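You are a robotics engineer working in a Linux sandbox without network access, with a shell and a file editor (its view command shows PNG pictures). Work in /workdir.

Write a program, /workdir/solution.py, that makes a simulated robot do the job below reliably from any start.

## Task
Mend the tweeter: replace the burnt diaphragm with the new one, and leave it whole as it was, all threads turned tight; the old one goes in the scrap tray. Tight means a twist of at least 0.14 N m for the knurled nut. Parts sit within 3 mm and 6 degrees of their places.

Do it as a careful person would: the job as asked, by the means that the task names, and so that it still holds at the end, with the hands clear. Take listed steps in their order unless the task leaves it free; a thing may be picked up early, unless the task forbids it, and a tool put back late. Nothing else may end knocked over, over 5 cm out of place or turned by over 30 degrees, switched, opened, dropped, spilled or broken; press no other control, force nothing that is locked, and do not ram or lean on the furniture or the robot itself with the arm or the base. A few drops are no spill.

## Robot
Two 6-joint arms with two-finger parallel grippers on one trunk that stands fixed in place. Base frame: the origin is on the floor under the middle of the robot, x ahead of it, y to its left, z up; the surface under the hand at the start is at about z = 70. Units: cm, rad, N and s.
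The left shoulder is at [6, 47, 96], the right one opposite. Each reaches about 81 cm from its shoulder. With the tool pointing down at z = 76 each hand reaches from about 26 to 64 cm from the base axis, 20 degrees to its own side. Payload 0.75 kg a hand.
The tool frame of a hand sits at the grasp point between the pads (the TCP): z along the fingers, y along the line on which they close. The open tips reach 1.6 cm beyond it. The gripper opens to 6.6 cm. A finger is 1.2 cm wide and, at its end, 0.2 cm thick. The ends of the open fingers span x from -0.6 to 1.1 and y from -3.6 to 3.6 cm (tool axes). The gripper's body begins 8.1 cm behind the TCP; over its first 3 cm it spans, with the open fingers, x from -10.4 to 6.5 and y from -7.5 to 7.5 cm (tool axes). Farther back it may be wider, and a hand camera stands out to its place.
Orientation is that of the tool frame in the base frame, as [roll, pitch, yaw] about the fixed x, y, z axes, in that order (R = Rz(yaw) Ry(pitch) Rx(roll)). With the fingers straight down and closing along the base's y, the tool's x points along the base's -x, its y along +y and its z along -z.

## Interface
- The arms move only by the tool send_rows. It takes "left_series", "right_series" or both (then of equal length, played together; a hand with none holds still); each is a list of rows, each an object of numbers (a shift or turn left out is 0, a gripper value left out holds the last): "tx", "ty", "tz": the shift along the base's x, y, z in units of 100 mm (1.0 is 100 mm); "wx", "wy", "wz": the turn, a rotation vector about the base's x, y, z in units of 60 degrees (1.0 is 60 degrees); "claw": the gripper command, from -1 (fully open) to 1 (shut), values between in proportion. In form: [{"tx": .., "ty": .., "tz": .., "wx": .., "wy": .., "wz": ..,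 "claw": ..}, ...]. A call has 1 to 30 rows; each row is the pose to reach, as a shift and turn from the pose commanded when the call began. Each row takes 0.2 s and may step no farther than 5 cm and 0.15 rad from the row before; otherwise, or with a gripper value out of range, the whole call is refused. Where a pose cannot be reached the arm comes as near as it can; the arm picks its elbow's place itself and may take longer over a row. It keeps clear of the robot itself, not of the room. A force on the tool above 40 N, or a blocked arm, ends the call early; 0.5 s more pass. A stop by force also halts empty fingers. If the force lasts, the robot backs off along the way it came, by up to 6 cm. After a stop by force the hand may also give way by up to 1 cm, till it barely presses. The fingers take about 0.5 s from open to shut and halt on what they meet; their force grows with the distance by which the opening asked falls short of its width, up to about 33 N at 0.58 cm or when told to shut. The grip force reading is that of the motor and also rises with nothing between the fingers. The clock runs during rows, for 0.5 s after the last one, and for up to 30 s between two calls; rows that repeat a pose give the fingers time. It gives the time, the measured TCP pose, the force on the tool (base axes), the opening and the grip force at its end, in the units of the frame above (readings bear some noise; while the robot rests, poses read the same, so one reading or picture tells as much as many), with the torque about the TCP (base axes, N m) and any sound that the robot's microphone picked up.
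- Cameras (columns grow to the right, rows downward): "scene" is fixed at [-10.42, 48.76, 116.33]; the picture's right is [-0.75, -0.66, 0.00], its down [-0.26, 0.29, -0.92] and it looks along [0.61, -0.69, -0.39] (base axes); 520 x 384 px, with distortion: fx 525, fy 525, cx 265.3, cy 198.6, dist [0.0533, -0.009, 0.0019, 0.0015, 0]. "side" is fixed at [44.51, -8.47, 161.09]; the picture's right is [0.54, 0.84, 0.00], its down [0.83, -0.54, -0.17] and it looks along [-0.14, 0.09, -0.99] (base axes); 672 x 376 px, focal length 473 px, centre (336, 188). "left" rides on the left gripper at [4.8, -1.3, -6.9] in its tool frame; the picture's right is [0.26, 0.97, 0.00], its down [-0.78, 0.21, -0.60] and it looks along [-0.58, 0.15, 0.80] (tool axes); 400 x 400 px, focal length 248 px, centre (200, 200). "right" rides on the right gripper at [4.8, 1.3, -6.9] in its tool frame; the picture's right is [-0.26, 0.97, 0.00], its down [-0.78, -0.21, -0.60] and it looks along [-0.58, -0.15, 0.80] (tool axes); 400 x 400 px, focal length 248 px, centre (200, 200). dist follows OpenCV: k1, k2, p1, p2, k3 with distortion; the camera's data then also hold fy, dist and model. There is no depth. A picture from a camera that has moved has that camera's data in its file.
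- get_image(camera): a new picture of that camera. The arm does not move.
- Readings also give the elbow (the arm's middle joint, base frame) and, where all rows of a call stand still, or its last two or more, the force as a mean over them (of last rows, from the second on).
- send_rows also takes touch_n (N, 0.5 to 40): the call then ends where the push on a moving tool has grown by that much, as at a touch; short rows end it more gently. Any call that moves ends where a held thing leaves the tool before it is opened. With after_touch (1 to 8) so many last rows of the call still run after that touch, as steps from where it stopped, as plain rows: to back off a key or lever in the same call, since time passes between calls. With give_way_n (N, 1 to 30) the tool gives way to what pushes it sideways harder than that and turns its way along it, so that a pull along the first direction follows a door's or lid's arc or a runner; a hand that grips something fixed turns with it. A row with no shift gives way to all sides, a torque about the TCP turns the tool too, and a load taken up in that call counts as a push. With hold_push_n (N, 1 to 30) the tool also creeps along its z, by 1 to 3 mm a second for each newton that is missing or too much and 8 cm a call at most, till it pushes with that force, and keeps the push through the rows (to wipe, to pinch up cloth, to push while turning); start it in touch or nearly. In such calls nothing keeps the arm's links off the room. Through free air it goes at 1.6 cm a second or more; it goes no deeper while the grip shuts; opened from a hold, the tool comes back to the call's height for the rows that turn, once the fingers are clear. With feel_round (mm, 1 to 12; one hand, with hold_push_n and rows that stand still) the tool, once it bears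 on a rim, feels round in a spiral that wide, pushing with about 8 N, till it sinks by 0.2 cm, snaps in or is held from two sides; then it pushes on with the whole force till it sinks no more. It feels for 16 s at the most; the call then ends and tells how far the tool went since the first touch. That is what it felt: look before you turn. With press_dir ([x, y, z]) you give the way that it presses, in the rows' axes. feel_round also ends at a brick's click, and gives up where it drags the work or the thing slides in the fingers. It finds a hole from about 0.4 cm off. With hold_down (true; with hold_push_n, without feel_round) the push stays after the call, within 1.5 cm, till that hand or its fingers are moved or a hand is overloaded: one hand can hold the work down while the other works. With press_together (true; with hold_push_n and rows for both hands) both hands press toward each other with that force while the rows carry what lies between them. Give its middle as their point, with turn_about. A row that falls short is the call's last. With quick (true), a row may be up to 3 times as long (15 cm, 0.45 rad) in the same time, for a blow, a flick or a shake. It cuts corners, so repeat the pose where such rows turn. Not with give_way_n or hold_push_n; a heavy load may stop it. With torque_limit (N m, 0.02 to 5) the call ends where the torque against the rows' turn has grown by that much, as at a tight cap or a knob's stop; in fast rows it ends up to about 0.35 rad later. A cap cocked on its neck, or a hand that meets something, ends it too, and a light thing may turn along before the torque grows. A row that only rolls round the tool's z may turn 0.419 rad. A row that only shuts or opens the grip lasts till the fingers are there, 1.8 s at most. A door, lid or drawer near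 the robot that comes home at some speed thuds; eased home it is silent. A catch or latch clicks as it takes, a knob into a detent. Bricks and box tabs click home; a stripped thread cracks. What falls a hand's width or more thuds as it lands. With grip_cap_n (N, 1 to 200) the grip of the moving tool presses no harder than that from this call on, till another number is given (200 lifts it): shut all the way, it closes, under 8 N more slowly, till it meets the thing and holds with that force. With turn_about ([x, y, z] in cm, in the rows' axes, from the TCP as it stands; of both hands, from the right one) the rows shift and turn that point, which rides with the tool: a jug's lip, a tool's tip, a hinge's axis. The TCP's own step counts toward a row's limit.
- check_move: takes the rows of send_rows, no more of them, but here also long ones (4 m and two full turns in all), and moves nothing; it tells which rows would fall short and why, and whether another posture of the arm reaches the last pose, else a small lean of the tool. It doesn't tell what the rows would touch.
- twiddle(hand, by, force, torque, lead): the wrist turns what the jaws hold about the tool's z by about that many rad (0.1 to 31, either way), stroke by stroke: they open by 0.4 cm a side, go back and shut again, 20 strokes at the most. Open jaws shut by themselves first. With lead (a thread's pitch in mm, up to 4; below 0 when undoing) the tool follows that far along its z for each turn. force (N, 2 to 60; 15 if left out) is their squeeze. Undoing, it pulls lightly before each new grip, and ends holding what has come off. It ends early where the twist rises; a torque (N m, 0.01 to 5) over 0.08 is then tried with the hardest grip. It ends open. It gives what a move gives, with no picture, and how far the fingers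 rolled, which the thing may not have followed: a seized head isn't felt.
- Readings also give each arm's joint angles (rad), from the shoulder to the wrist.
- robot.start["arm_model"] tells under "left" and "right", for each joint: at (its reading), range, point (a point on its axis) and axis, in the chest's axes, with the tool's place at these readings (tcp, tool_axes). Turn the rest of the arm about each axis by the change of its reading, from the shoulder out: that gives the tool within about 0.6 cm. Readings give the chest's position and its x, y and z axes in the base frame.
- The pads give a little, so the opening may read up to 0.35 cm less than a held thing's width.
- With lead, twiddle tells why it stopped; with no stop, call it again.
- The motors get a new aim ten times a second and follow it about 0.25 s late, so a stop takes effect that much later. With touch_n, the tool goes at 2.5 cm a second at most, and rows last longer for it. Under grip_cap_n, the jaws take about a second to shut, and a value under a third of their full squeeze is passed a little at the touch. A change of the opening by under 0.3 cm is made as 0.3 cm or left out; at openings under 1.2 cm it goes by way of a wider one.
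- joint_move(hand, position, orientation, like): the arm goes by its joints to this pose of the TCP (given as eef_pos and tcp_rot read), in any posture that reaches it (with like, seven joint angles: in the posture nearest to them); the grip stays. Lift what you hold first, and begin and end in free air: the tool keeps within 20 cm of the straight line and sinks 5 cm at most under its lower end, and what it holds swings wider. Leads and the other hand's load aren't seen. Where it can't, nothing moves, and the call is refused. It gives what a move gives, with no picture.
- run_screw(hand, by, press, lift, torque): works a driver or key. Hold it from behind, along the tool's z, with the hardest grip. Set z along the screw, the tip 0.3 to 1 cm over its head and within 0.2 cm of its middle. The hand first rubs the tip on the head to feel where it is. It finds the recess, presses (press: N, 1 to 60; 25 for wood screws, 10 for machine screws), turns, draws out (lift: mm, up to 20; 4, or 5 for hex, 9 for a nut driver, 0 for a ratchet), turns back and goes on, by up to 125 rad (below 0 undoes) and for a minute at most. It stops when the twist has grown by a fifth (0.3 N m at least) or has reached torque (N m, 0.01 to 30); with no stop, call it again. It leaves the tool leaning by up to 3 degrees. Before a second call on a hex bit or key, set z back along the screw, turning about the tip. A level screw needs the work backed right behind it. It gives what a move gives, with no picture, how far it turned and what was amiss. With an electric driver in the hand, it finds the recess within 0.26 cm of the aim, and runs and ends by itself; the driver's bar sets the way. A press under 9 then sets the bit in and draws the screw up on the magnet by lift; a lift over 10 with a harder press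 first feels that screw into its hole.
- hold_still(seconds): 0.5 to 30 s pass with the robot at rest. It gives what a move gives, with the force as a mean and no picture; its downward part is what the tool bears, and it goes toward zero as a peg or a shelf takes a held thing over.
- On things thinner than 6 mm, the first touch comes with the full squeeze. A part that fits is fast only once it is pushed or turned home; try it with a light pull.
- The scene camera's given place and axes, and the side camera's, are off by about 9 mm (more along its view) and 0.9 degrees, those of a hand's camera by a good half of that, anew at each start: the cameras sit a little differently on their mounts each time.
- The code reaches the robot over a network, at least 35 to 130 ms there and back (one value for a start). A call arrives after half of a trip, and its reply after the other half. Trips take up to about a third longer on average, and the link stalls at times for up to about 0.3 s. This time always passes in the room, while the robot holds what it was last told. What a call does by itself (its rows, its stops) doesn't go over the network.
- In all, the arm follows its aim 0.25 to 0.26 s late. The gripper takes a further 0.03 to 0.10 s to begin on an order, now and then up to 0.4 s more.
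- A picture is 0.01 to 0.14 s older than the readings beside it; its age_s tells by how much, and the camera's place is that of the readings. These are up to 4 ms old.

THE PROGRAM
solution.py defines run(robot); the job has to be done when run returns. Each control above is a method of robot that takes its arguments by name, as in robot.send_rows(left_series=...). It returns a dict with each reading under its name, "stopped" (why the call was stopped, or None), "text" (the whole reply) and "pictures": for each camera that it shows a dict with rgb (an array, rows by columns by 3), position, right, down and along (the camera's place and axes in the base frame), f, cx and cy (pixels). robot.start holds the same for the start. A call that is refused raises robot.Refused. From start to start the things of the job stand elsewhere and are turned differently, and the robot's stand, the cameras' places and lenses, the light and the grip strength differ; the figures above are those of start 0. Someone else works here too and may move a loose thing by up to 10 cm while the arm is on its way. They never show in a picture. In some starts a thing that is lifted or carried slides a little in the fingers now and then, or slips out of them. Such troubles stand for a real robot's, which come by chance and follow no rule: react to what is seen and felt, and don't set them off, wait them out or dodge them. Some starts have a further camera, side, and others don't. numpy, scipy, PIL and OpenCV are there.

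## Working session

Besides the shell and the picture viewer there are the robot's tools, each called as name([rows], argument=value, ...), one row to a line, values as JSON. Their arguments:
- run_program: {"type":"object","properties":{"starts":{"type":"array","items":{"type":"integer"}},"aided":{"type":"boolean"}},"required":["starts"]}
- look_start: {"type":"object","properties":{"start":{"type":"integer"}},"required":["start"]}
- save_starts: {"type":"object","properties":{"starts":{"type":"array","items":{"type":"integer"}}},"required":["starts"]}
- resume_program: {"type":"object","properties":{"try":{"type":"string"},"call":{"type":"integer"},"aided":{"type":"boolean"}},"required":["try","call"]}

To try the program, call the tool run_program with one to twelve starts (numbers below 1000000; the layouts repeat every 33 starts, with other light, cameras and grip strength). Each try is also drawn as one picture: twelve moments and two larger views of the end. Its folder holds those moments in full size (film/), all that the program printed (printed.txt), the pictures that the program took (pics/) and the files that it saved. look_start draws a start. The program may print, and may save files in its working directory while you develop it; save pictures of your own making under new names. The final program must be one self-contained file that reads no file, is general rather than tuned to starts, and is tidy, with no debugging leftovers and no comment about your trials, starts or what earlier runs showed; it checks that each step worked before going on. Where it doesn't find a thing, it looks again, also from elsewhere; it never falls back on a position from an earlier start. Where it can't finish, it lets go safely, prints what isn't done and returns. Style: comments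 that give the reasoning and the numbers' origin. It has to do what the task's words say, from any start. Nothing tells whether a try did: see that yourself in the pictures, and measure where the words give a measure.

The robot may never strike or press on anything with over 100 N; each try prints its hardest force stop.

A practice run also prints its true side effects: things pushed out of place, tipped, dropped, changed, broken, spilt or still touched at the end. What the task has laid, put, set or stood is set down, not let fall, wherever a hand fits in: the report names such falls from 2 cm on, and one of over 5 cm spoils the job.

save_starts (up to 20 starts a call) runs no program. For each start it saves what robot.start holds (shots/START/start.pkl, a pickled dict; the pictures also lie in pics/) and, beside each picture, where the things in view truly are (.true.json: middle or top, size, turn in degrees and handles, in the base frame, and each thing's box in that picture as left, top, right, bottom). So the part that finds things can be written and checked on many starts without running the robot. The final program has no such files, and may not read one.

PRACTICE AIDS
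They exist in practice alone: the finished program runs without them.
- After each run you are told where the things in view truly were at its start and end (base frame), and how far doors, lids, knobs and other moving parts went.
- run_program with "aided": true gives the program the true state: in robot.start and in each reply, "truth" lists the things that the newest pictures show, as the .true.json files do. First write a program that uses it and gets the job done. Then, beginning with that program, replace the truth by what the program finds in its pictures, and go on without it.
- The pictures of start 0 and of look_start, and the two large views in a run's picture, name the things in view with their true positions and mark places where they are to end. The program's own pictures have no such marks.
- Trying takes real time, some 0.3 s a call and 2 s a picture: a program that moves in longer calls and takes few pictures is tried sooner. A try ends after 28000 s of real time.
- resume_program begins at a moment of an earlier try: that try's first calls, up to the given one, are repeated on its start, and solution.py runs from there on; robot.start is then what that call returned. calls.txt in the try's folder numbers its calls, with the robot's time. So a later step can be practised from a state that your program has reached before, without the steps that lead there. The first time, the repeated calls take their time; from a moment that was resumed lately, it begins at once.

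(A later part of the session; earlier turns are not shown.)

```bash
cd /workdir && cat src/f_job.py
```

```text
# ---------------------------------------------------------------- the job

BOARD_Z = 71.2         # the board lies on a table at about 70; the pictures refine this
NUT_FREE = 0.45        # cm that a nut climbs, in about six turns, before it comes off
CARRY_HEIGHT = 3.7     # clears the tray, the tallest thing that may have been moved into the way
SHUT = 0.0
TIGHT = 0.14           # N m, from the task


class Job:
    def __init__(self, robot):
        self.arms = [Arm(robot, "right"), Arm(robot, "left")]
        self.room = Room()
        self.working = None

    # ---- seeing

    def look(self, arm):
        picture = arm.picture()
        # From low down and far aside the magnet shows only as a corner, which misleads.
        x, y, z = arm.tool()[:3, 3]
        if np.hypot(x, y) < z + 2:
            picture.magnet = arm.see_magnet(picture, self.room.solids(magnet=False))
        return picture

    def hidden(self, arm, picture, skip, height):
        solids = [apply(inv(picture.camera), solid) for solid in self.room.solids(skip, height)]
        return picture.mask(arm.own_solids() + solids)

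    def measure(self, arm, picture, thing, expected, doubt, changes=(), span=0.0, shown=0.3, met=0.7):
        """Fits a thing at an expected pose, or else within span of that pose with one of these
        changes, and gives its pose in the room. None unless so large a share of its outline
        is shown, and so large a share of that is met."""
        kind = thing.kind
        prior = inv(picture.camera) @ expected
        if prior[2, 3] < 3:
            return None
        inside = self.room.lying_at(thing, *expected[:2, 3], 0.0)[1] != ASIDE
        hidden = self.hidden(arm, picture, [thing] + [self.room.tray] * inside, expected[2, 3] + kind.height)
        fits = [picture.fit(kind.edges, prior, doubt, hidden, None, (5, 4, 3, 2, 2))]
        for change in changes if fits[0].share < 0.85 else ():
            pixels = 2 * int(span * picture.f / prior[2, 3] / 2 + 1)
            start = picture.search(kind.edges, [prior @ change], hidden, pixels)
            fits.append(picture.fit(kind.edges, prior @ change, doubt, hidden, start, (6, 4, 3, 2, 2)))
        fit = max(fits, key=lambda fit: fit.share * fit.count)
        if fit.share < met or fit.count < shown * len(kind.edges(inv(prior)[:3, 3])):
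            return None
        return picture.camera @ fit.pose

    def measure_lying(self, arm, picture, thing, expected, **shares):
        """The height is measured too, since the arm knows its own only to some 3 mm away
        from the magnet."""
        doubt = spread((0.01, 0.01, 0.002 if thing.kind.round else 0.2), (1, 1, 0.2))
        turns = [flat(0, 0, 0, yaw) for yaw in ((0,) if thing.kind.round else (0, 0.12, -0.12))]
        T = self.measure(arm, picture, thing, expected, doubt, turns, 1.2, **shares)
        return None if T is None else flat(*T[:3, 3], yaw_of(T))

    def see_lying(self, arm, picture, thing, **shares):
        """Measures a thing that lies about where it was last seen."""
        T = self.measure_lying(arm, picture, thing, thing.pose, **shares)
        if T is None:
            raise Lost(thing, "is not where it was")
        thing.rest = T

    def held_by(self, arm):
        return [thing for thing in self.room.things if thing.arm is arm]

    def feel_held(self, thing):
        if thing.arm.width < thing.width / 2:
            raise Lost(thing, "has slipped out of the fingers")

    def see_held(self, thing):
        """Measures how a thing sits in the fingers. They centre it; it may slide between them
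        and swing about the line on which they close."""
        arm = thing.arm
        self.feel_held(thing)
        picture = self.look(arm)
        R = np.kron(np.eye(2), thing.grip[:3, :3])
        doubt = R.T @ spread((0.01, 0.05, 0.002 if thing.kind.round else 0.03), (0.3, 0.06, 0.15)) @ R
        slides = [flat(0, 0, z) for z in (0, -0.3, -0.6, -0.9, 0.4)]
        T = self.measure(arm, picture, thing, picture.camera @ inv(arm.mount()) @ thing.grip, doubt, slides, 0.8)
        if T is not None:
            thing.grip = arm.mount() @ inv(picture.camera) @ T
        return T is not None

    # ---- searching

    def overview(self, arm):
        return self.view(arm, (-3, 8 * arm.sign, 0), 32, -0.25 * arm.sign)

    def locate(self, arm):
        """Finds the tweeter from high above the table. Till then the room's frame is the base's."""
        self.take_turn(arm)
        for x, y, yaw in ((29, 6, -0.25), (34, 0, -0.25), (27, 14, 0.0), (36, 12, 0.2), (26, -4, -0.5)):
            at = (x, y * arm.sign, BOARD_Z + 28)
            arm.move(turned(downward(at, yaw * arm.sign), (0, -0.17, 0), at), speed=3.5, claw=claw_for(FULL_WIDTH))
            picture = arm.picture()
            top = TopView(picture, picture.mask(arm.own_solids()), (20, 58), (-28, 28), BOARD_Z + 2)
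            state, covariance = arm.state.copy(), arm.covariance.copy()
            for spot in top.spots((PLATE_HALF, PLATE_HALF), 1.0, like_tweeter, top.seen):
                for turn_by in (0.0, 0.2, -0.2):
                    arm.state[6:10] = *-turn(UP * turn_by) @ (*spot[:2], BOARD_Z), turn_by
                    fit = arm.see_magnet(picture, self.room.solids(magnet=False))
                    if fit is not None and fit.share > 0.85:
                        break
                    arm.state, arm.covariance = state.copy(), covariance.copy()
                else:
                    continue
                # A drawing in the leaflet could pass in one picture, but not in two.
                if self.overview(arm).magnet is not None:
                    return
                arm.state, arm.covariance = state, covariance
                break
        raise Trouble("the tweeter can't be found")

    def spots(self, arm, picture, thing):
        """The poses and places where a picture shows a thing's colour and outline."""
        kind, room = thing.kind, self.room
        # Brass and the tray are much the same colour; any other part may be seen in the tray.
        skip = [thing] if kind is NUT else [thing, room.tray]
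        top = TopView(picture, self.hidden(arm, picture, skip, 0.0), (BOARD_FRONT - 6, LEAFLET_FOOT),
                      (-BOARD_SIDE - 6, BOARD_SIDE + 6), kind.height)
        spots = top.spots(kind.half, kind.corner, kind.colours[0], ground(top.grid) == 0)
        # Its two ends look alike: take it to have turned as little as may be.
        before = yaw_of(thing.last)
        return [room.lying_at(thing, x, y, before + wrap(yaw - before, np.pi)) for x, y, yaw in spots]

    def pick_out(self, arm, picture, thing):
        """Takes the first spot in a picture whose edges are the thing's too. True if there is one."""
        for guess, place in self.spots(arm, picture, thing):
            T = self.measure_lying(arm, picture, thing, guess, shown=0.65, met=0.75)
            if T is not None:
                thing.lies(T, place)
                return True
        return False

    def see_from_above(self, thing):
        point = thing.pose[:3, 3]
        arm = self.nearest_arm(point)
        self.see_lying(arm, self.view(arm, point, 16, 0.0), thing)

    def nearest_arm(self, point):
        return max(self.arms, key=lambda arm: arm.slack(downward(point, 0)))

    def sight(self, arm, picture, thing):
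        room, seen = self.room, inv(picture.camera)
        # Brass can't be told from brass, nor from the tray.
        alike = [apply(seen @ other.pose, other.kind.hull) for other in room.known([thing])
                 if thing.kind is NUT and other.kind in (NUT, TRAY)]
        return Sight(picture, picture.mask(arm.own_solids() + alike),
                     picture.mask([apply(seen, solid) for solid in room.solids([thing])]), thing.kind.colours)

    def likely_pose(self, sights, thing, near):
        """The pose in which a thing fits these sights near a point, and how surely."""
        T, sure = match(sights, thing.kind, near)
        middle = apply(T, [UP * thing.kind.height / 2])
        return T, sure if self.room.gap(middle, self.arms[0].origin(), [thing], close=True) > -0.05 else -1

    def way_up(self, arm, pictures, T):
        """Settles which end of a standing nut is on top, as their outlines differ too little.
        On its plain face only the hole meets edges, a third of the points; on its collar nearly all do."""
        middle = apply(T, UP * NUT_HEIGHT / 2)
        upright = flat(*middle - UP * NUT_HEIGHT / 2)
        fits = [picture.fit(collar_edges, inv(picture.camera) @ upright, spread(0.01, 0.2),
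                            picture.mask(arm.own_solids()), None, (3, 2, 2)) for picture in pictures]
        return turned(upright, (np.pi, 0, 0), middle) if np.median([fit.share for fit in fits]) > 0.58 else upright

    def examine(self, thing, point):
        """Looks at a point from all round, for a thing that may lie there any way up."""
        arm = self.nearest_arm(point)
        views = [(13, yaw * arm.sign, 0.75) for yaw in (1.4, 0.5, -0.5, -1.4)] + [(14, 0.0)]
        pictures = [self.view(arm, point, *view) for view in views]
        T, sure = self.likely_pose([self.sight(arm, picture, thing) for picture in pictures], thing, point)
        if sure < 0.35:
            return False
        if thing.kind is NUT and abs(T[2, 2]) > 0.9:
            T = self.way_up(arm, pictures, T)
        # Its two ends look alike: take it to have turned as little as may be.
        T = T @ flat(0, 0, 0, np.pi * (T[:3, 1] @ thing.last[:3, 1] < 0))
        level, place = self.room.lying_at(thing, *T[:2, 3], yaw_of(T))
        # The lowest thing that it could lie on is 0.9 cm high.
        heights = apply(T, thing.kind.foot)[:, 2] - level[2, 3]
        if T[2, 2] > 0 and np.ptp(heights) < 0.55 and abs(heights.mean()) < 0.6:
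            level = self.measure_lying(arm, pictures[-1], thing, level)
            if level is not None:
                thing.lies(level, place)
                return True
        thing.lies(T, ASKEW)
        if thing.kind is not NUT and self.room.gap(apply(T, thing.kind.foot), arm.origin(), [thing]) > 0.3:
            self.room.taken.append(T[:2, 3])    # it lies on something that isn't known to be there
        return True

    def look_on_studs(self, thing):
        arm = self.nearest_arm(thing.seat[:3, 3])
        picture = self.view(arm, thing.seat[:3, 3], 10, 0.0)
        for rise in (0.0, NUT_FREE):
            T = self.measure(arm, picture, thing, raised(thing.seat, rise), spread(0.02, (0.1, 0.1, 0.15)), met=0.75)
            if T is not None:
                thing.lies(flat(*T[:3, 3], yaw_of(T)), STUDS)
                return True
        return False

    def look_in_tray(self, nut):
        """A nut in the tray stands out by its edges alone."""
        floor = raised(self.room.tray.pose, TRAY_FLOOR)
        arm = self.nearest_arm(floor[:3, 3])
        picture = self.view(arm, floor[:3, 3], 14, 0.0)
        starts = [flat(x, y) for x in (-2.2, 2.2) for y in (-2.7, 2.7)]
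        T = self.measure(arm, picture, nut, floor, spread(0.01, (2, 2, 0.1)), starts, 2.2, shown=0.65, met=0.8)
        if T is not None:
            nut.lies(flat(*T[:3, 3]), ASKEW)
        return T is not None

    def find(self, thing):
        """Searches for a thing: where it was last, from high up, and then all over the board.
        One that has fallen may lie any way up, so one picture isn't trusted for it."""
        last = thing.last[:3, 3]
        if thing.seat is not None and last[2] > STEEL_TOP / 2 and np.hypot(*last[:2]) < 2 * MAGNET_RADIUS:
            if self.look_on_studs(thing):
                return
        points = [(x, y, 0) for x in (-9, 1) for y in (-20, -10, 0, 10, 20) if (x, y) != (1, 0)]
        points.sort(key=lambda point: np.linalg.norm(point - last))
        first = [((np.clip(last[0], BOARD_FRONT, 2), last[1], 0), 20, 0.0)]
        first += [((-3, 8 * sign, 0), 32, -0.25 * sign) for sign in ((1, -1) if last[1] > 0 else (-1, 1))]
        for views in [first] + [[(point, 14, yaw) for point in points] for yaw in (0.0, 0.6)]:
            sights = []
            for point, height, yaw in views:
                arm = self.nearest_arm(point)
                picture = self.view(arm, point, height, yaw)
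                if not thing.fell and self.pick_out(arm, picture, thing):
                    return
                sights.append(self.sight(arm, picture, thing))
            if thing is not self.room.tray:
                guesses = [self.likely_pose(sights, thing, point) for point in blobs(sights, thing.kind.half[1], 4)]
                for T, sure in sorted(guesses, key=lambda guess: -guess[1])[:2]:
                    if sure > 0.15 and self.examine(thing, apply(T, UP * thing.kind.height / 2)):
                        return
            if thing.kind is NUT and self.look_in_tray(thing):
                return
        raise Trouble(f"the {thing.name} can't be found")

    def survey(self):
        """Learns each arm's errors from views of the magnet, and finds the tray and the new part."""
        self.arms[1].reset_command(self.home(self.arms[1]))
        for arm in self.arms:
            self.locate(arm)
            views = ((14, 0.0), (8, 1.2 * arm.sign), (8, -0.9 * arm.sign))
            if not any([self.view(arm, (0, 0, 4), *view).magnet for view in views]):
                raise Trouble("the tweeter doesn't look from near as it did from above")
            picture = self.overview(arm)
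            if not arm.knows_mount():
                raise Trouble(f"the {arm.side} camera doesn't show its fingers clearly")
            for thing in (self.room.tray, self.room.new):
                if thing.pose is None:
                    self.pick_out(arm, picture, thing)

    # ---- moving

    def home(self, arm):
        return downward((30, 30 * arm.sign, BOARD_Z + 26), 0)

    def take_turn(self, arm):
        """Only one hand is over the board at a time. A stop of either arm changes the
        commanded pose of both, so the one that has waited gets its own anew."""
        if arm is self.working:
            return
        if self.working is not None:
            self.travel(self.working, self.working.base() @ self.home(self.working))
        if arm is not None:
            arm.reset_command(self.home(arm))
        self.working = arm

    def back_off(self):
        """Lifts the working hand straight up from among things that may have shifted."""
        arm = self.working
        if arm is not None and arm.tool()[2, 3] < STUD_TOP + 3:
            arm.move(raised(arm.tool(), 3), speed=0.8)

    def outline(self, arm, width=0.0):
        """Points on a hand and on what it holds, in the tool's frame."""
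        held = [apply(thing.grip, np.r_[thing.kind.foot, thing.kind.hull[::3]]) for thing in self.held_by(arm)]
        return np.vstack([finger_points(max(arm.width, width)), body_points(5)] + held)

    def travel(self, arm, goal, width=None):
        """Goes to a pose by the lowest way that clears everything; an empty hand may set its opening."""
< truncated lines 286-416 >
...le(above @ inv(thing.grip), side=0.3, height=0.5, yaw=0.05, tries=6)
        if self.lower(thing, target, 0.5, 0.6):
            arm.land(target @ inv(thing.grip))
        self.feel_held(thing)
        if thing.pose[2, 3] > target[2, 3] + 0.4:
            self.see_held(thing)
        # The lowest thing that could lie in the way is 0.9 cm high.
        if thing.pose[2, 3] < target[2, 3] + 0.7:
            return self.release(thing, flat(*thing.pose[:2, 3], target[2, 3], yaw_of(thing.pose)), place)
        if place == IN_TRAY:
            raise Lost(self.room.tray, "is not under the hand")
        print(f"Something lies where the {thing.name} was to go.")
        self.room.taken.append(target[:2, 3])
        self.back_off()

    def aim_at_studs(self, thing, above):
        """Brings a held part's holes over the studs. The holes leave 1 mm of play."""
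        arm = thing.arm
        for side in (0.15, 0.06, 0.06):
            seen = self.see_held(thing)
            arm.settle(above @ inv(thing.grip), thing.grip[:3, 3], side, 0.25,
                       1 if thing.kind.round else 0.012, landing=STUD_TOP, tries=10)
        miss = arm.miss(above @ inv(thing.grip), thing.grip[:3, 3], STUD_TOP)
        return seen and np.linalg.norm(miss[3:5]) < 0.12

    def sink_onto_studs(self, thing, target):
        """Lowers a part from just over the studs as far as it goes; True if that is its seat,
        or for a nut the thread's start."""
        stop = raised(target, NUT_FREE if thing.kind is NUT else 0)
        for _ in range(3):
            before = thing.pose[2, 3]
            thing.arm.sink(before - STUD_TOP + 0.55, thing.grip[:3, 3])
            if thing.pose[2, 3] < STUD_TOP - 0.3 or thing.pose[2, 3] > before - 0.06:
                break

        def is_on(height):
            return (self.see_held(thing) and thing.pose[2, 3] < height and tilt_of(thing.pose) < 0.12
                    and np.linalg.norm((thing.pose - stop)[:2, 3]) < 0.3)

        return is_on(STUD_TOP - 0.15) and self.lower(thing, stop, -0.25, 0.25) and is_on(stop[2, 3] + 0.2)

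    def onto_studs(self, thing, target):
        """Threads a held part onto the studs; one that lands on a stud's end is lifted and
        aimed again. False if it needs a new grip."""
        arm = thing.arm
        above = raised(target, STUD_TOP + 0.45 - target[2, 3])
        self.carry(thing, raised(above, 0.5))
        for _ in range(5):
            if self.aim_at_studs(thing, above) and self.sink_onto_studs(thing, target):
                return True
            arm.move(raised(above, 0.3) @ inv(thing.grip), speed=0.4, free=False)
            if tilt_of(thing.kind.grasps[thing.grasp] @ thing.grip) > 0.15:
                break
        return False

    # ---- things that lie badly

    def drag(self, thing):
        """Draws a thing that leaves no room for the fingers into the open, by a light press on it."""
        arm, tool, shift = self.room.plan_drag(self.arms, thing)
        self.take_turn(arm)
        self.travel(arm, raised(tool, 2.5), FULL_WIDTH)
        self.look(arm)
        arm.rest(SHUT)
        arm.settle(raised(tool, 0.8), side=0.2, height=0.3, yaw=0.1, tries=6)
        arm.land(tool)
        arm.move(shifted(raised(arm.tool(), -0.4), shift), speed=0.3, free=False)
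        thing.lies(shifted(thing.pose, shift), ASKEW)
        raise Lost(thing, "has been drawn into the open")

    def right(self, thing):
        """Takes a thing that lies askew and lays it on a free spot, as near to level as the hand
        can lean. It is then looked at anew: what lay upside down may need more turns."""
        plan = self.room.plan_pick(self.arms, thing)
        if plan is None:
            return self.drag(thing)
        arm, tool, width = plan
        target = self.room.plan_righting(arm, thing, inv(tool) @ thing.pose, width)
        rise = apply(thing.pose, thing.kind.hull)[:, 2].max() + 1.5 - apply(tool, (0, 0, TIP))[2]
        above = shifted(tool, rise / way_out(tool)[2] * way_out(tool))
        self.take_turn(arm)
        self.travel(arm, above, width + PLAY + 0.3)
        self.look(arm)
        for goal in (above, tool):
            arm.move(goal, speed=0.6)
            arm.settle(goal, side=0.2, height=0.15, yaw=0.06, tries=6)
        self.grip(arm, thing, width, 0.7)
        thing.held(arm, 0)
        arm.move(raised(arm.tool(), 1.2), speed=0.4, free=False)
        self.carry(thing, raised(target, CARRY_HEIGHT))
        arm.settle(raised(target, CARRY_HEIGHT) @ inv(thing.grip), side=0.4, height=0.5, yaw=0.1, tries=4)
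        if self.lower(thing, target, 0.5, 0.6):
            arm.land(target @ inv(thing.grip))
        arm.rest(width + PLAY + 0.3)
        thing.lies(thing.pose, ASKEW)
        arm.move(withdrawn(arm.tool()), speed=0.4)
        raise Lost(thing, "lay askew and has been laid down anew")

    # ---- the nuts

    def regrip(self, arm, nut, angle, climbed):
        """Opens, rolls the wrist back for a stroke and grips a nut anew. The arm's command is
        left alone while it is near enough, for the joints creep after each new one."""
        arm.roll((angle, nut.kind.opening))
        tips = nut.seat[:3, 3] + UP * (0.5 + 0.8 * climbed)
        for _ in range(4):
            miss = tips - apply(arm.tool(), (0, 0, TIP))
            if abs(miss[2]) < 0.33 and np.linalg.norm(miss[:2]) < 0.25:
                break
            arm.settle(downward(tips + UP * TIP, yaw_of(arm.tool())), side=0.14, height=0.22, yaw=1, tries=8)
            arm.rest()
        arm.roll((angle, SHUT))
        self.feel_nut(arm, nut)

    def feel_nut(self, arm, nut):
        if abs(arm.width - nut.kind.width) > 0.4:
            arm.rest(nut.kind.opening)
            raise Lost(nut, "is not between the fingers")

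    def unscrew(self, arm, nut):
        """Turns a nut off its thread; a light pull after each late stroke tells when."""
        arm.rest()
        for stroke in range(16):
            climbed = min(0.07 * stroke, NUT_FREE)
            self.regrip(arm, nut, STROKE, climbed)
            arm.roll((-STROKE, SHUT))
            self.feel_nut(arm, nut)
            if stroke >= 6:
                before = arm.tool()
                arm.move(raised(before, 0.5), free=False)
                risen = arm.tool()[2, 3] - before[2, 3]
                if risen > 0.25:
                    nut.rest = raised(nut.seat, NUT_FREE + risen)
                    return
                arm.rest()
        raise Trouble(f"the {nut.name} doesn't come off")

    def screw_down(self, arm, nut):
        """Starts a nut that is held against its thread and runs it down till the twist rises."""
        nut.lies(nut.seat, STUDS)
        for stroke in range(24):
            if stroke:
                self.regrip(arm, nut, -STROKE, max(NUT_FREE - 0.07 * stroke, 0))
            # The first stroke may be too short to catch the thread; by the 11th it has missed.
            pressed = stroke in (1, 11, 12)
            if pressed:
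                arm.move(raised(arm.tool(), -0.2), free=False)
            # The stop comes 0.25 s late, so the strokes slow down where the seat is due.
            ran = arm.roll((STROKE, SHUT), pace=0.41 if stroke < 6 else 0.25, torque_limit=0.1)
            if pressed or not stroke or not ran:
                arm.rest(nut.kind.opening)
            if not ran and stroke >= 5:
                return self.leave_nut(arm, nut)
        raise Trouble(f"the {nut.name} doesn't run down")

    def leave_nut(self, arm, nut):
        arm.move(raised(arm.tool(), 2.0))
        self.see_lying(arm, self.look(arm), nut)

    def twist_nut(self, arm, nut):
        """Turns a nut on in small steps with one grip, and gives the twist that it stood.
        One reading scatters by 0.04 N m, so this is the best mean of three in a row."""
        angle = min(arm.rolled(), STROKE - 1.2)
        self.regrip(arm, nut, angle, 0.0)
        start, twists, best = arm.tool(), [0.0, 0.0], 0.0
        for step in range(1, 15):
            if not arm.roll((angle + 0.08 * step, SHUT)):
                break
            twists.append(arm.twist_felt())
            best = max(best, np.mean(twists[-3:]))
            # Fingers that slip on the knurl walk off it sideways.
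            if best > 2 * TIGHT or np.linalg.norm((arm.tool() - start)[:2, 3]) > 0.2:
                break
        arm.rest(nut.kind.opening)
        return best

    def tighten(self, nut):
        """Turns a seated nut on with up to three grips, and gives the twist that it stood."""
        for _ in range(4):
            self.bring(nut, STUDS)
            arm, grasp = self.room.plan(self.arms, nut, STUDS)[:2]
            try:
                self.approach(arm, nut, NUT.grasps[grasp])
                for _ in range(3):
                    best = self.twist_nut(arm, nut)
                    if best > TIGHT + 0.09:
                        break
                    if best < 0.08:
                        # It was stopped short of its seat.
                        self.regrip(arm, nut, -STROKE, 0.0)
                        arm.roll((STROKE, SHUT), pace=0.25, torque_limit=0.1)
                        arm.rest(nut.kind.opening)
                self.leave_nut(arm, nut)
                return best
            except Lost as news:
                self.recover(news)
        return 0.0

    def tighten_both(self):
        """Tightens the nuts by turns, since each presses the stack away from under the other.
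        The wrist's own friction makes up to 0.05 N m of a reading, so that much over TIGHT
        is needed; a wider margin is tried for first."""
        for nut in self.room.nuts:
            self.tighten(nut)
        for margin in (0.09, 0.07, 0.05, 0.05):
            twists = [self.tighten(nut) for nut in self.room.nuts]
            if min(twists) > TIGHT + margin:
                return
        raise Trouble(f"the nuts stood only {twists[0]:.2f} and {twists[1]:.2f} N m")

    # ---- the steps

    def advance(self, thing, place):
        """Takes the next step in bringing a thing to a place."""
        if thing.place == ASIDE and not self.can_take(thing):
            return self.right(thing)
        arm, grasp, target, at = self.room.plan(self.arms, thing, place)
        if thing.place != HELD:
            if at == IN_TRAY:
                self.see_from_above(self.room.tray)
            if not self.approach(arm, thing, thing.kind.grasps[grasp]):
                return
            if thing.kind is NUT and thing.place == place == STUDS:
                self.grip(arm, thing, thing.kind.width)
                self.screw_down(arm, thing)
            else:
                self.take(arm, thing, grasp)
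            return
        self.take_turn(arm)
        if at == STUDS:
            if not self.onto_studs(thing, target):
                self.bring(thing, ASIDE)
            elif thing.kind is NUT:
                self.screw_down(arm, thing)
            else:
                self.release(thing, target, STUDS)
        else:
            self.set_down(thing, target, at)
            if at == IN_TRAY:
                self.see_from_above(self.room.tray)

    def recover(self, news):
        print(f"Looking again: {news}.")
        self.back_off()
        for thing in self.room.things:
            # An empty hand sees more.
            if thing.place == HELD and thing is not news.thing:
                try:
                    self.bring(thing, ASIDE)
                except Trouble as trouble:
                    print(f"Searching with a full hand: {trouble}.")
        news.thing.lose()

    def can_take(self, thing):
        return any(np.isfinite(self.room.strain(arm, thing, [thing.pose], thing.place)).any() for arm in self.arms)

    def bring(self, thing, place):
        """Brings a thing to a place, and finds again whatever is lost on the way."""
        for _ in range(20):
            try:
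                for each in self.room.things:
                    if each.pose is None:
                        self.find(each)
                    if each.place == ASKEW:
                        self.right(each)
                if self.room.is_at(thing, place) and not (place == IN_TRAY and thing.fell and self.can_take(thing)):
                    return
                self.advance(thing, place)
            except Lost as news:
                self.recover(news)
        raise Trouble(f"the {thing.name} couldn't be brought {place}")

    def check_scrap(self):
        """Someone may have moved the tray or the old part since it was put there."""
        for thing in (self.room.tray, self.room.burnt):
            try:
                self.see_from_above(thing)
            except Lost as news:
                self.recover(news)
                self.find(thing)
        self.bring(self.room.burnt, IN_TRAY)

    def steps(self):
        """The job's steps in their order, each with its name."""
        room = self.room

        def step(name, thing, place):
            return name, lambda: self.bring(thing, place)

        return ([("find the parts", self.survey)]
                + [step(f"take off the {nut.name}", nut, ASIDE) for nut in room.nuts]
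                + [step("take off the cover", room.cover, ASIDE),
                   step("scrap the burnt diaphragm", room.burnt, IN_TRAY),
                   step("fit the new diaphragm", room.new, STUDS),
                   step("fit the cover", room.cover, STUDS)]
                + [step(f"run down the {nut.name}", nut, STUDS) for nut in room.nuts]
                + [("tighten the nuts", self.tighten_both), ("check the scrap tray", self.check_scrap)])

    def let_go(self):
        """Sets down whatever is held, on a free spot or else right below, and opens."""
        arm = self.working
        if arm is not None and not self.held_by(arm):
            arm.rest(max(arm.width, NUT.opening))
        self.back_off()
        for thing in self.room.things:
            if thing.place == HELD:
                arm = thing.arm
                try:
                    _, _, spot, _ = self.room.plan(self.arms, thing, ASIDE)
                    self.set_down(thing, spot, ASIDE)
                except (Trouble, Lost) as news:
                    print(f"While letting go: {news}.")
                if thing.place == HELD:
                    self.lower(thing, flat(*thing.pose[:2, 3], 0, yaw_of(thing.pose)), 0.0, 0.6)
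                    arm.rest(thing.kind.opening)
                    thing.lies(thing.pose, ASIDE)
                    self.back_off()


def run(robot):
    job = Job(robot)
    steps = job.steps()
    try:
        while steps:
            steps[0][1]()
            del steps[0]
        print("The tweeter is mended, its nuts are tight and the burnt diaphragm is in the scrap tray.")
    except (Trouble, Lost, robot.Refused) as trouble:
        print(f"Stopped: {trouble}. Not done: {', '.join(name for name, _ in steps)}.")
        job.let_go()
    job.take_turn(None)
```

```bash
cd /workdir && sed -n 280,420p src/f_job.py
```

```text
        """Points on a hand and on what it holds, in the tool's frame."""
        held = [apply(thing.grip, np.r_[thing.kind.foot, thing.kind.hull[::3]]) for thing in self.held_by(arm)]
        return np.vstack([finger_points(max(arm.width, width)), body_points(5)] + held)

    def travel(self, arm, goal, width=None):
        """Goes to a pose by the lowest way that clears everything; an empty hand may set its opening."""
        start, goal = arm.tool(), arm.within_reach(goal)
        held = self.held_by(arm)
        width = None if held else width
        points = self.outline(arm, width or 0)
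        floor = CARRY_HEIGHT - 0.3 if np.linalg.norm((goal - start)[:2, 3]) > 3 else -np.inf
        for height in np.arange(min(start[2, 3], goal[2, 3], 31), 32, 0.5):
            first, last = (arm.within_reach(raised(T, max(height - T[2, 3], 0))) for T in (start, goal))
            way = np.array([apply(T, points) for T in arm.sweep(first, last)])
            if way[..., 2].min() > floor and self.room.gap(way, arm.origin()).min() > 0.8:
                break
        goals = [T for T, other in ((first, start), (last, goal)) if T[2, 3] - other[2, 3] > 0.2] + [goal]
        arm.move(*goals, speed=1.5 if held else 3.5, claw=None if width is None else claw_for(width))
        for thing in held:
            self.feel_held(thing)

    def carry(self, thing, target):
        """Carries a thing to a pose, low over the board wherever there is room, so that it
        takes no harm if it slips."""
        arm = thing.arm
        goal, points = arm.within_reach(target @ inv(thing.grip)), self.outline(arm)
        way = [raised(T, CARRY_HEIGHT - lowest(T, points)) for T in arm.sweep(arm.tool(), goal)]
        free = self.room.gap(np.array([apply(T, points) for T in way]), arm.origin()) > 0.85
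        for k in range(1, len(way) - 1):
            if free[k] and free[k - 1] != free[k + 1]:
                self.travel(arm, way[k])
        self.travel(arm, goal)

    def view(self, arm, point, height, yaw, slant=0.27):
        """Looks at a point from a height above it. The fingers leave the upper half of the
        picture free, whose middle looks ahead at the usual slant."""
        self.take_turn(arm)
        point = np.array(point, float)
        T = arm.within_reach(downward(point + UP * height, yaw) @ pose((slant * (height + 6.9) - 4.8, 0, 0)), point)
        while self.room.gap(apply(T, self.outline(arm, FULL_WIDTH)), arm.origin()) < 0.9:
            T = raised(T, 1.0)
        self.travel(arm, T, FULL_WIDTH)
        return self.look(arm)

    # ---- taking things

    def approach(self, arm, thing, grasp):
        """Brings the open fingers round a thing, looking on the way. False if it has moved so
        far, or the hand stays so far off, that the grasp must be planned anew."""
        self.take_turn(arm)
        planned = thing.pose
        top = STUD_TOP - planned[2, 3] if thing.place == STUDS else thing.kind.top
        clear = top + 0.9 - thing.kind.hold
        for _ in range(3):
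            aimed = thing.pose
            self.travel(arm, raised(aimed @ grasp, clear), thing.kind.opening)
            picture = self.look(arm)
            if thing.place == STUDS:
                break
            self.see_lying(arm, picture, thing)
            if np.abs(untwist(inv(planned) @ thing.pose) * [0, 0, 5, 1, 1, 0]).max() > 1.0:
                return False
            if np.linalg.norm((thing.pose - aimed)[:2, 3]) < 0.4:
                break
        goal = thing.pose @ grasp
        arm.settle(raised(goal, clear), side=0.2, height=0.4, yaw=0.05)
        arm.move(goal, speed=0.8)
        arm.settle(goal, side=0.15, height=0.15, yaw=0.04)
        picture = self.look(arm)
        if thing.place != STUDS:
            self.see_lying(arm, picture, thing)
        goal = thing.pose @ grasp
        arm.settle(goal, side=0.08 if thing.kind.round else 0.15, height=0.15, yaw=0.04)
        if np.linalg.norm(apply(goal, (0, 0, TIP)) - apply(arm.tool(), (0, 0, TIP))) < 0.4:
            return True
        thing.failed.append(arm.side)
        self.back_off()
        return False

    def grip(self, arm, thing, width, play=0.35):
        """Shuts the fingers on a thing; its width reads 1.5 mm short as the pads give."""
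        arm.rest(SHUT)
        if abs(arm.width - width + 0.15) > play:
            arm.rest(width + PLAY)
            thing.failed.append(arm.side)
            raise Lost(thing, "is not between the fingers")

    def take(self, arm, thing, grasp):
        """Grips a thing, or unscrews it, and lifts it straight up till it is clear."""
        on_studs = thing.place == STUDS
        if thing.kind is NUT and on_studs:
            self.unscrew(arm, thing)
        else:
            self.grip(arm, thing, thing.kind.width)
        if on_studs:
            for each in self.arms:
                each.doubt_magnet()
        if thing.kind is NUT:
            # A nut is round, so its frame may be taken to have turned with the hand.
            thing.rest = flat(*thing.rest[:3, 3], yaw_of(arm.tool() @ inv(NUT.grasps[grasp])))
        clear = STUD_TOP + 0.8 - thing.pose[2, 3] if on_studs else 1.2
        thing.held(arm, grasp)
        arm.move(raised(arm.tool(), clear), speed=0.4, free=False)
        self.see_held(thing)

    # ---- leaving things

    def lower(self, thing, target, end, speed):
        """Lowers what is held to a height over a pose by steps, so that whatever it meets gets
        only a light push. False if it is held up on the way."""
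        for _ in range(8):
            before = thing.pose[2, 3] - target[2, 3]
            aim = before - 1.0 if before > end + 1.3 else end
            thing.arm.move(raised(target, aim) @ inv(thing.grip), speed=speed, free=False)
            self.feel_held(thing)
            if aim == end:
                return True
            if thing.pose[2, 3] - target[2, 3] > before - 0.3:
                break
        return False

    def release(self, thing, T, place):
        """Lets go, rises clear of the thing and sees that it lies as meant."""
        arm = thing.arm
        arm.rest(thing.kind.opening)
        thing.lies(T, place)
        clear = STUD_TOP + 0.9 - T[2, 3] if place == STUDS else 3.0 if place == IN_TRAY else thing.kind.top + 0.8
        arm.move(raised(arm.tool(), clear), speed=0.8)
        self.see_lying(arm, self.look(arm), thing)

    def set_down(self, thing, target, place):
        """Sets a thing down on the board or in the tray, unless something is in the way."""
        arm = thing.arm
        above = raised(target, CARRY_HEIGHT)
        self.carry(thing, above)
        self.see_held(thing)
        arm.settle(above @ inv(thing.grip), side=0.3, height=0.5, yaw=0.05, tries=6)
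        if self.lower(thing, target, 0.5, 0.6):
            arm.land(target @ inv(thing.grip))
        self.feel_held(thing)
        if thing.pose[2, 3] > target[2, 3] + 0.4:
```

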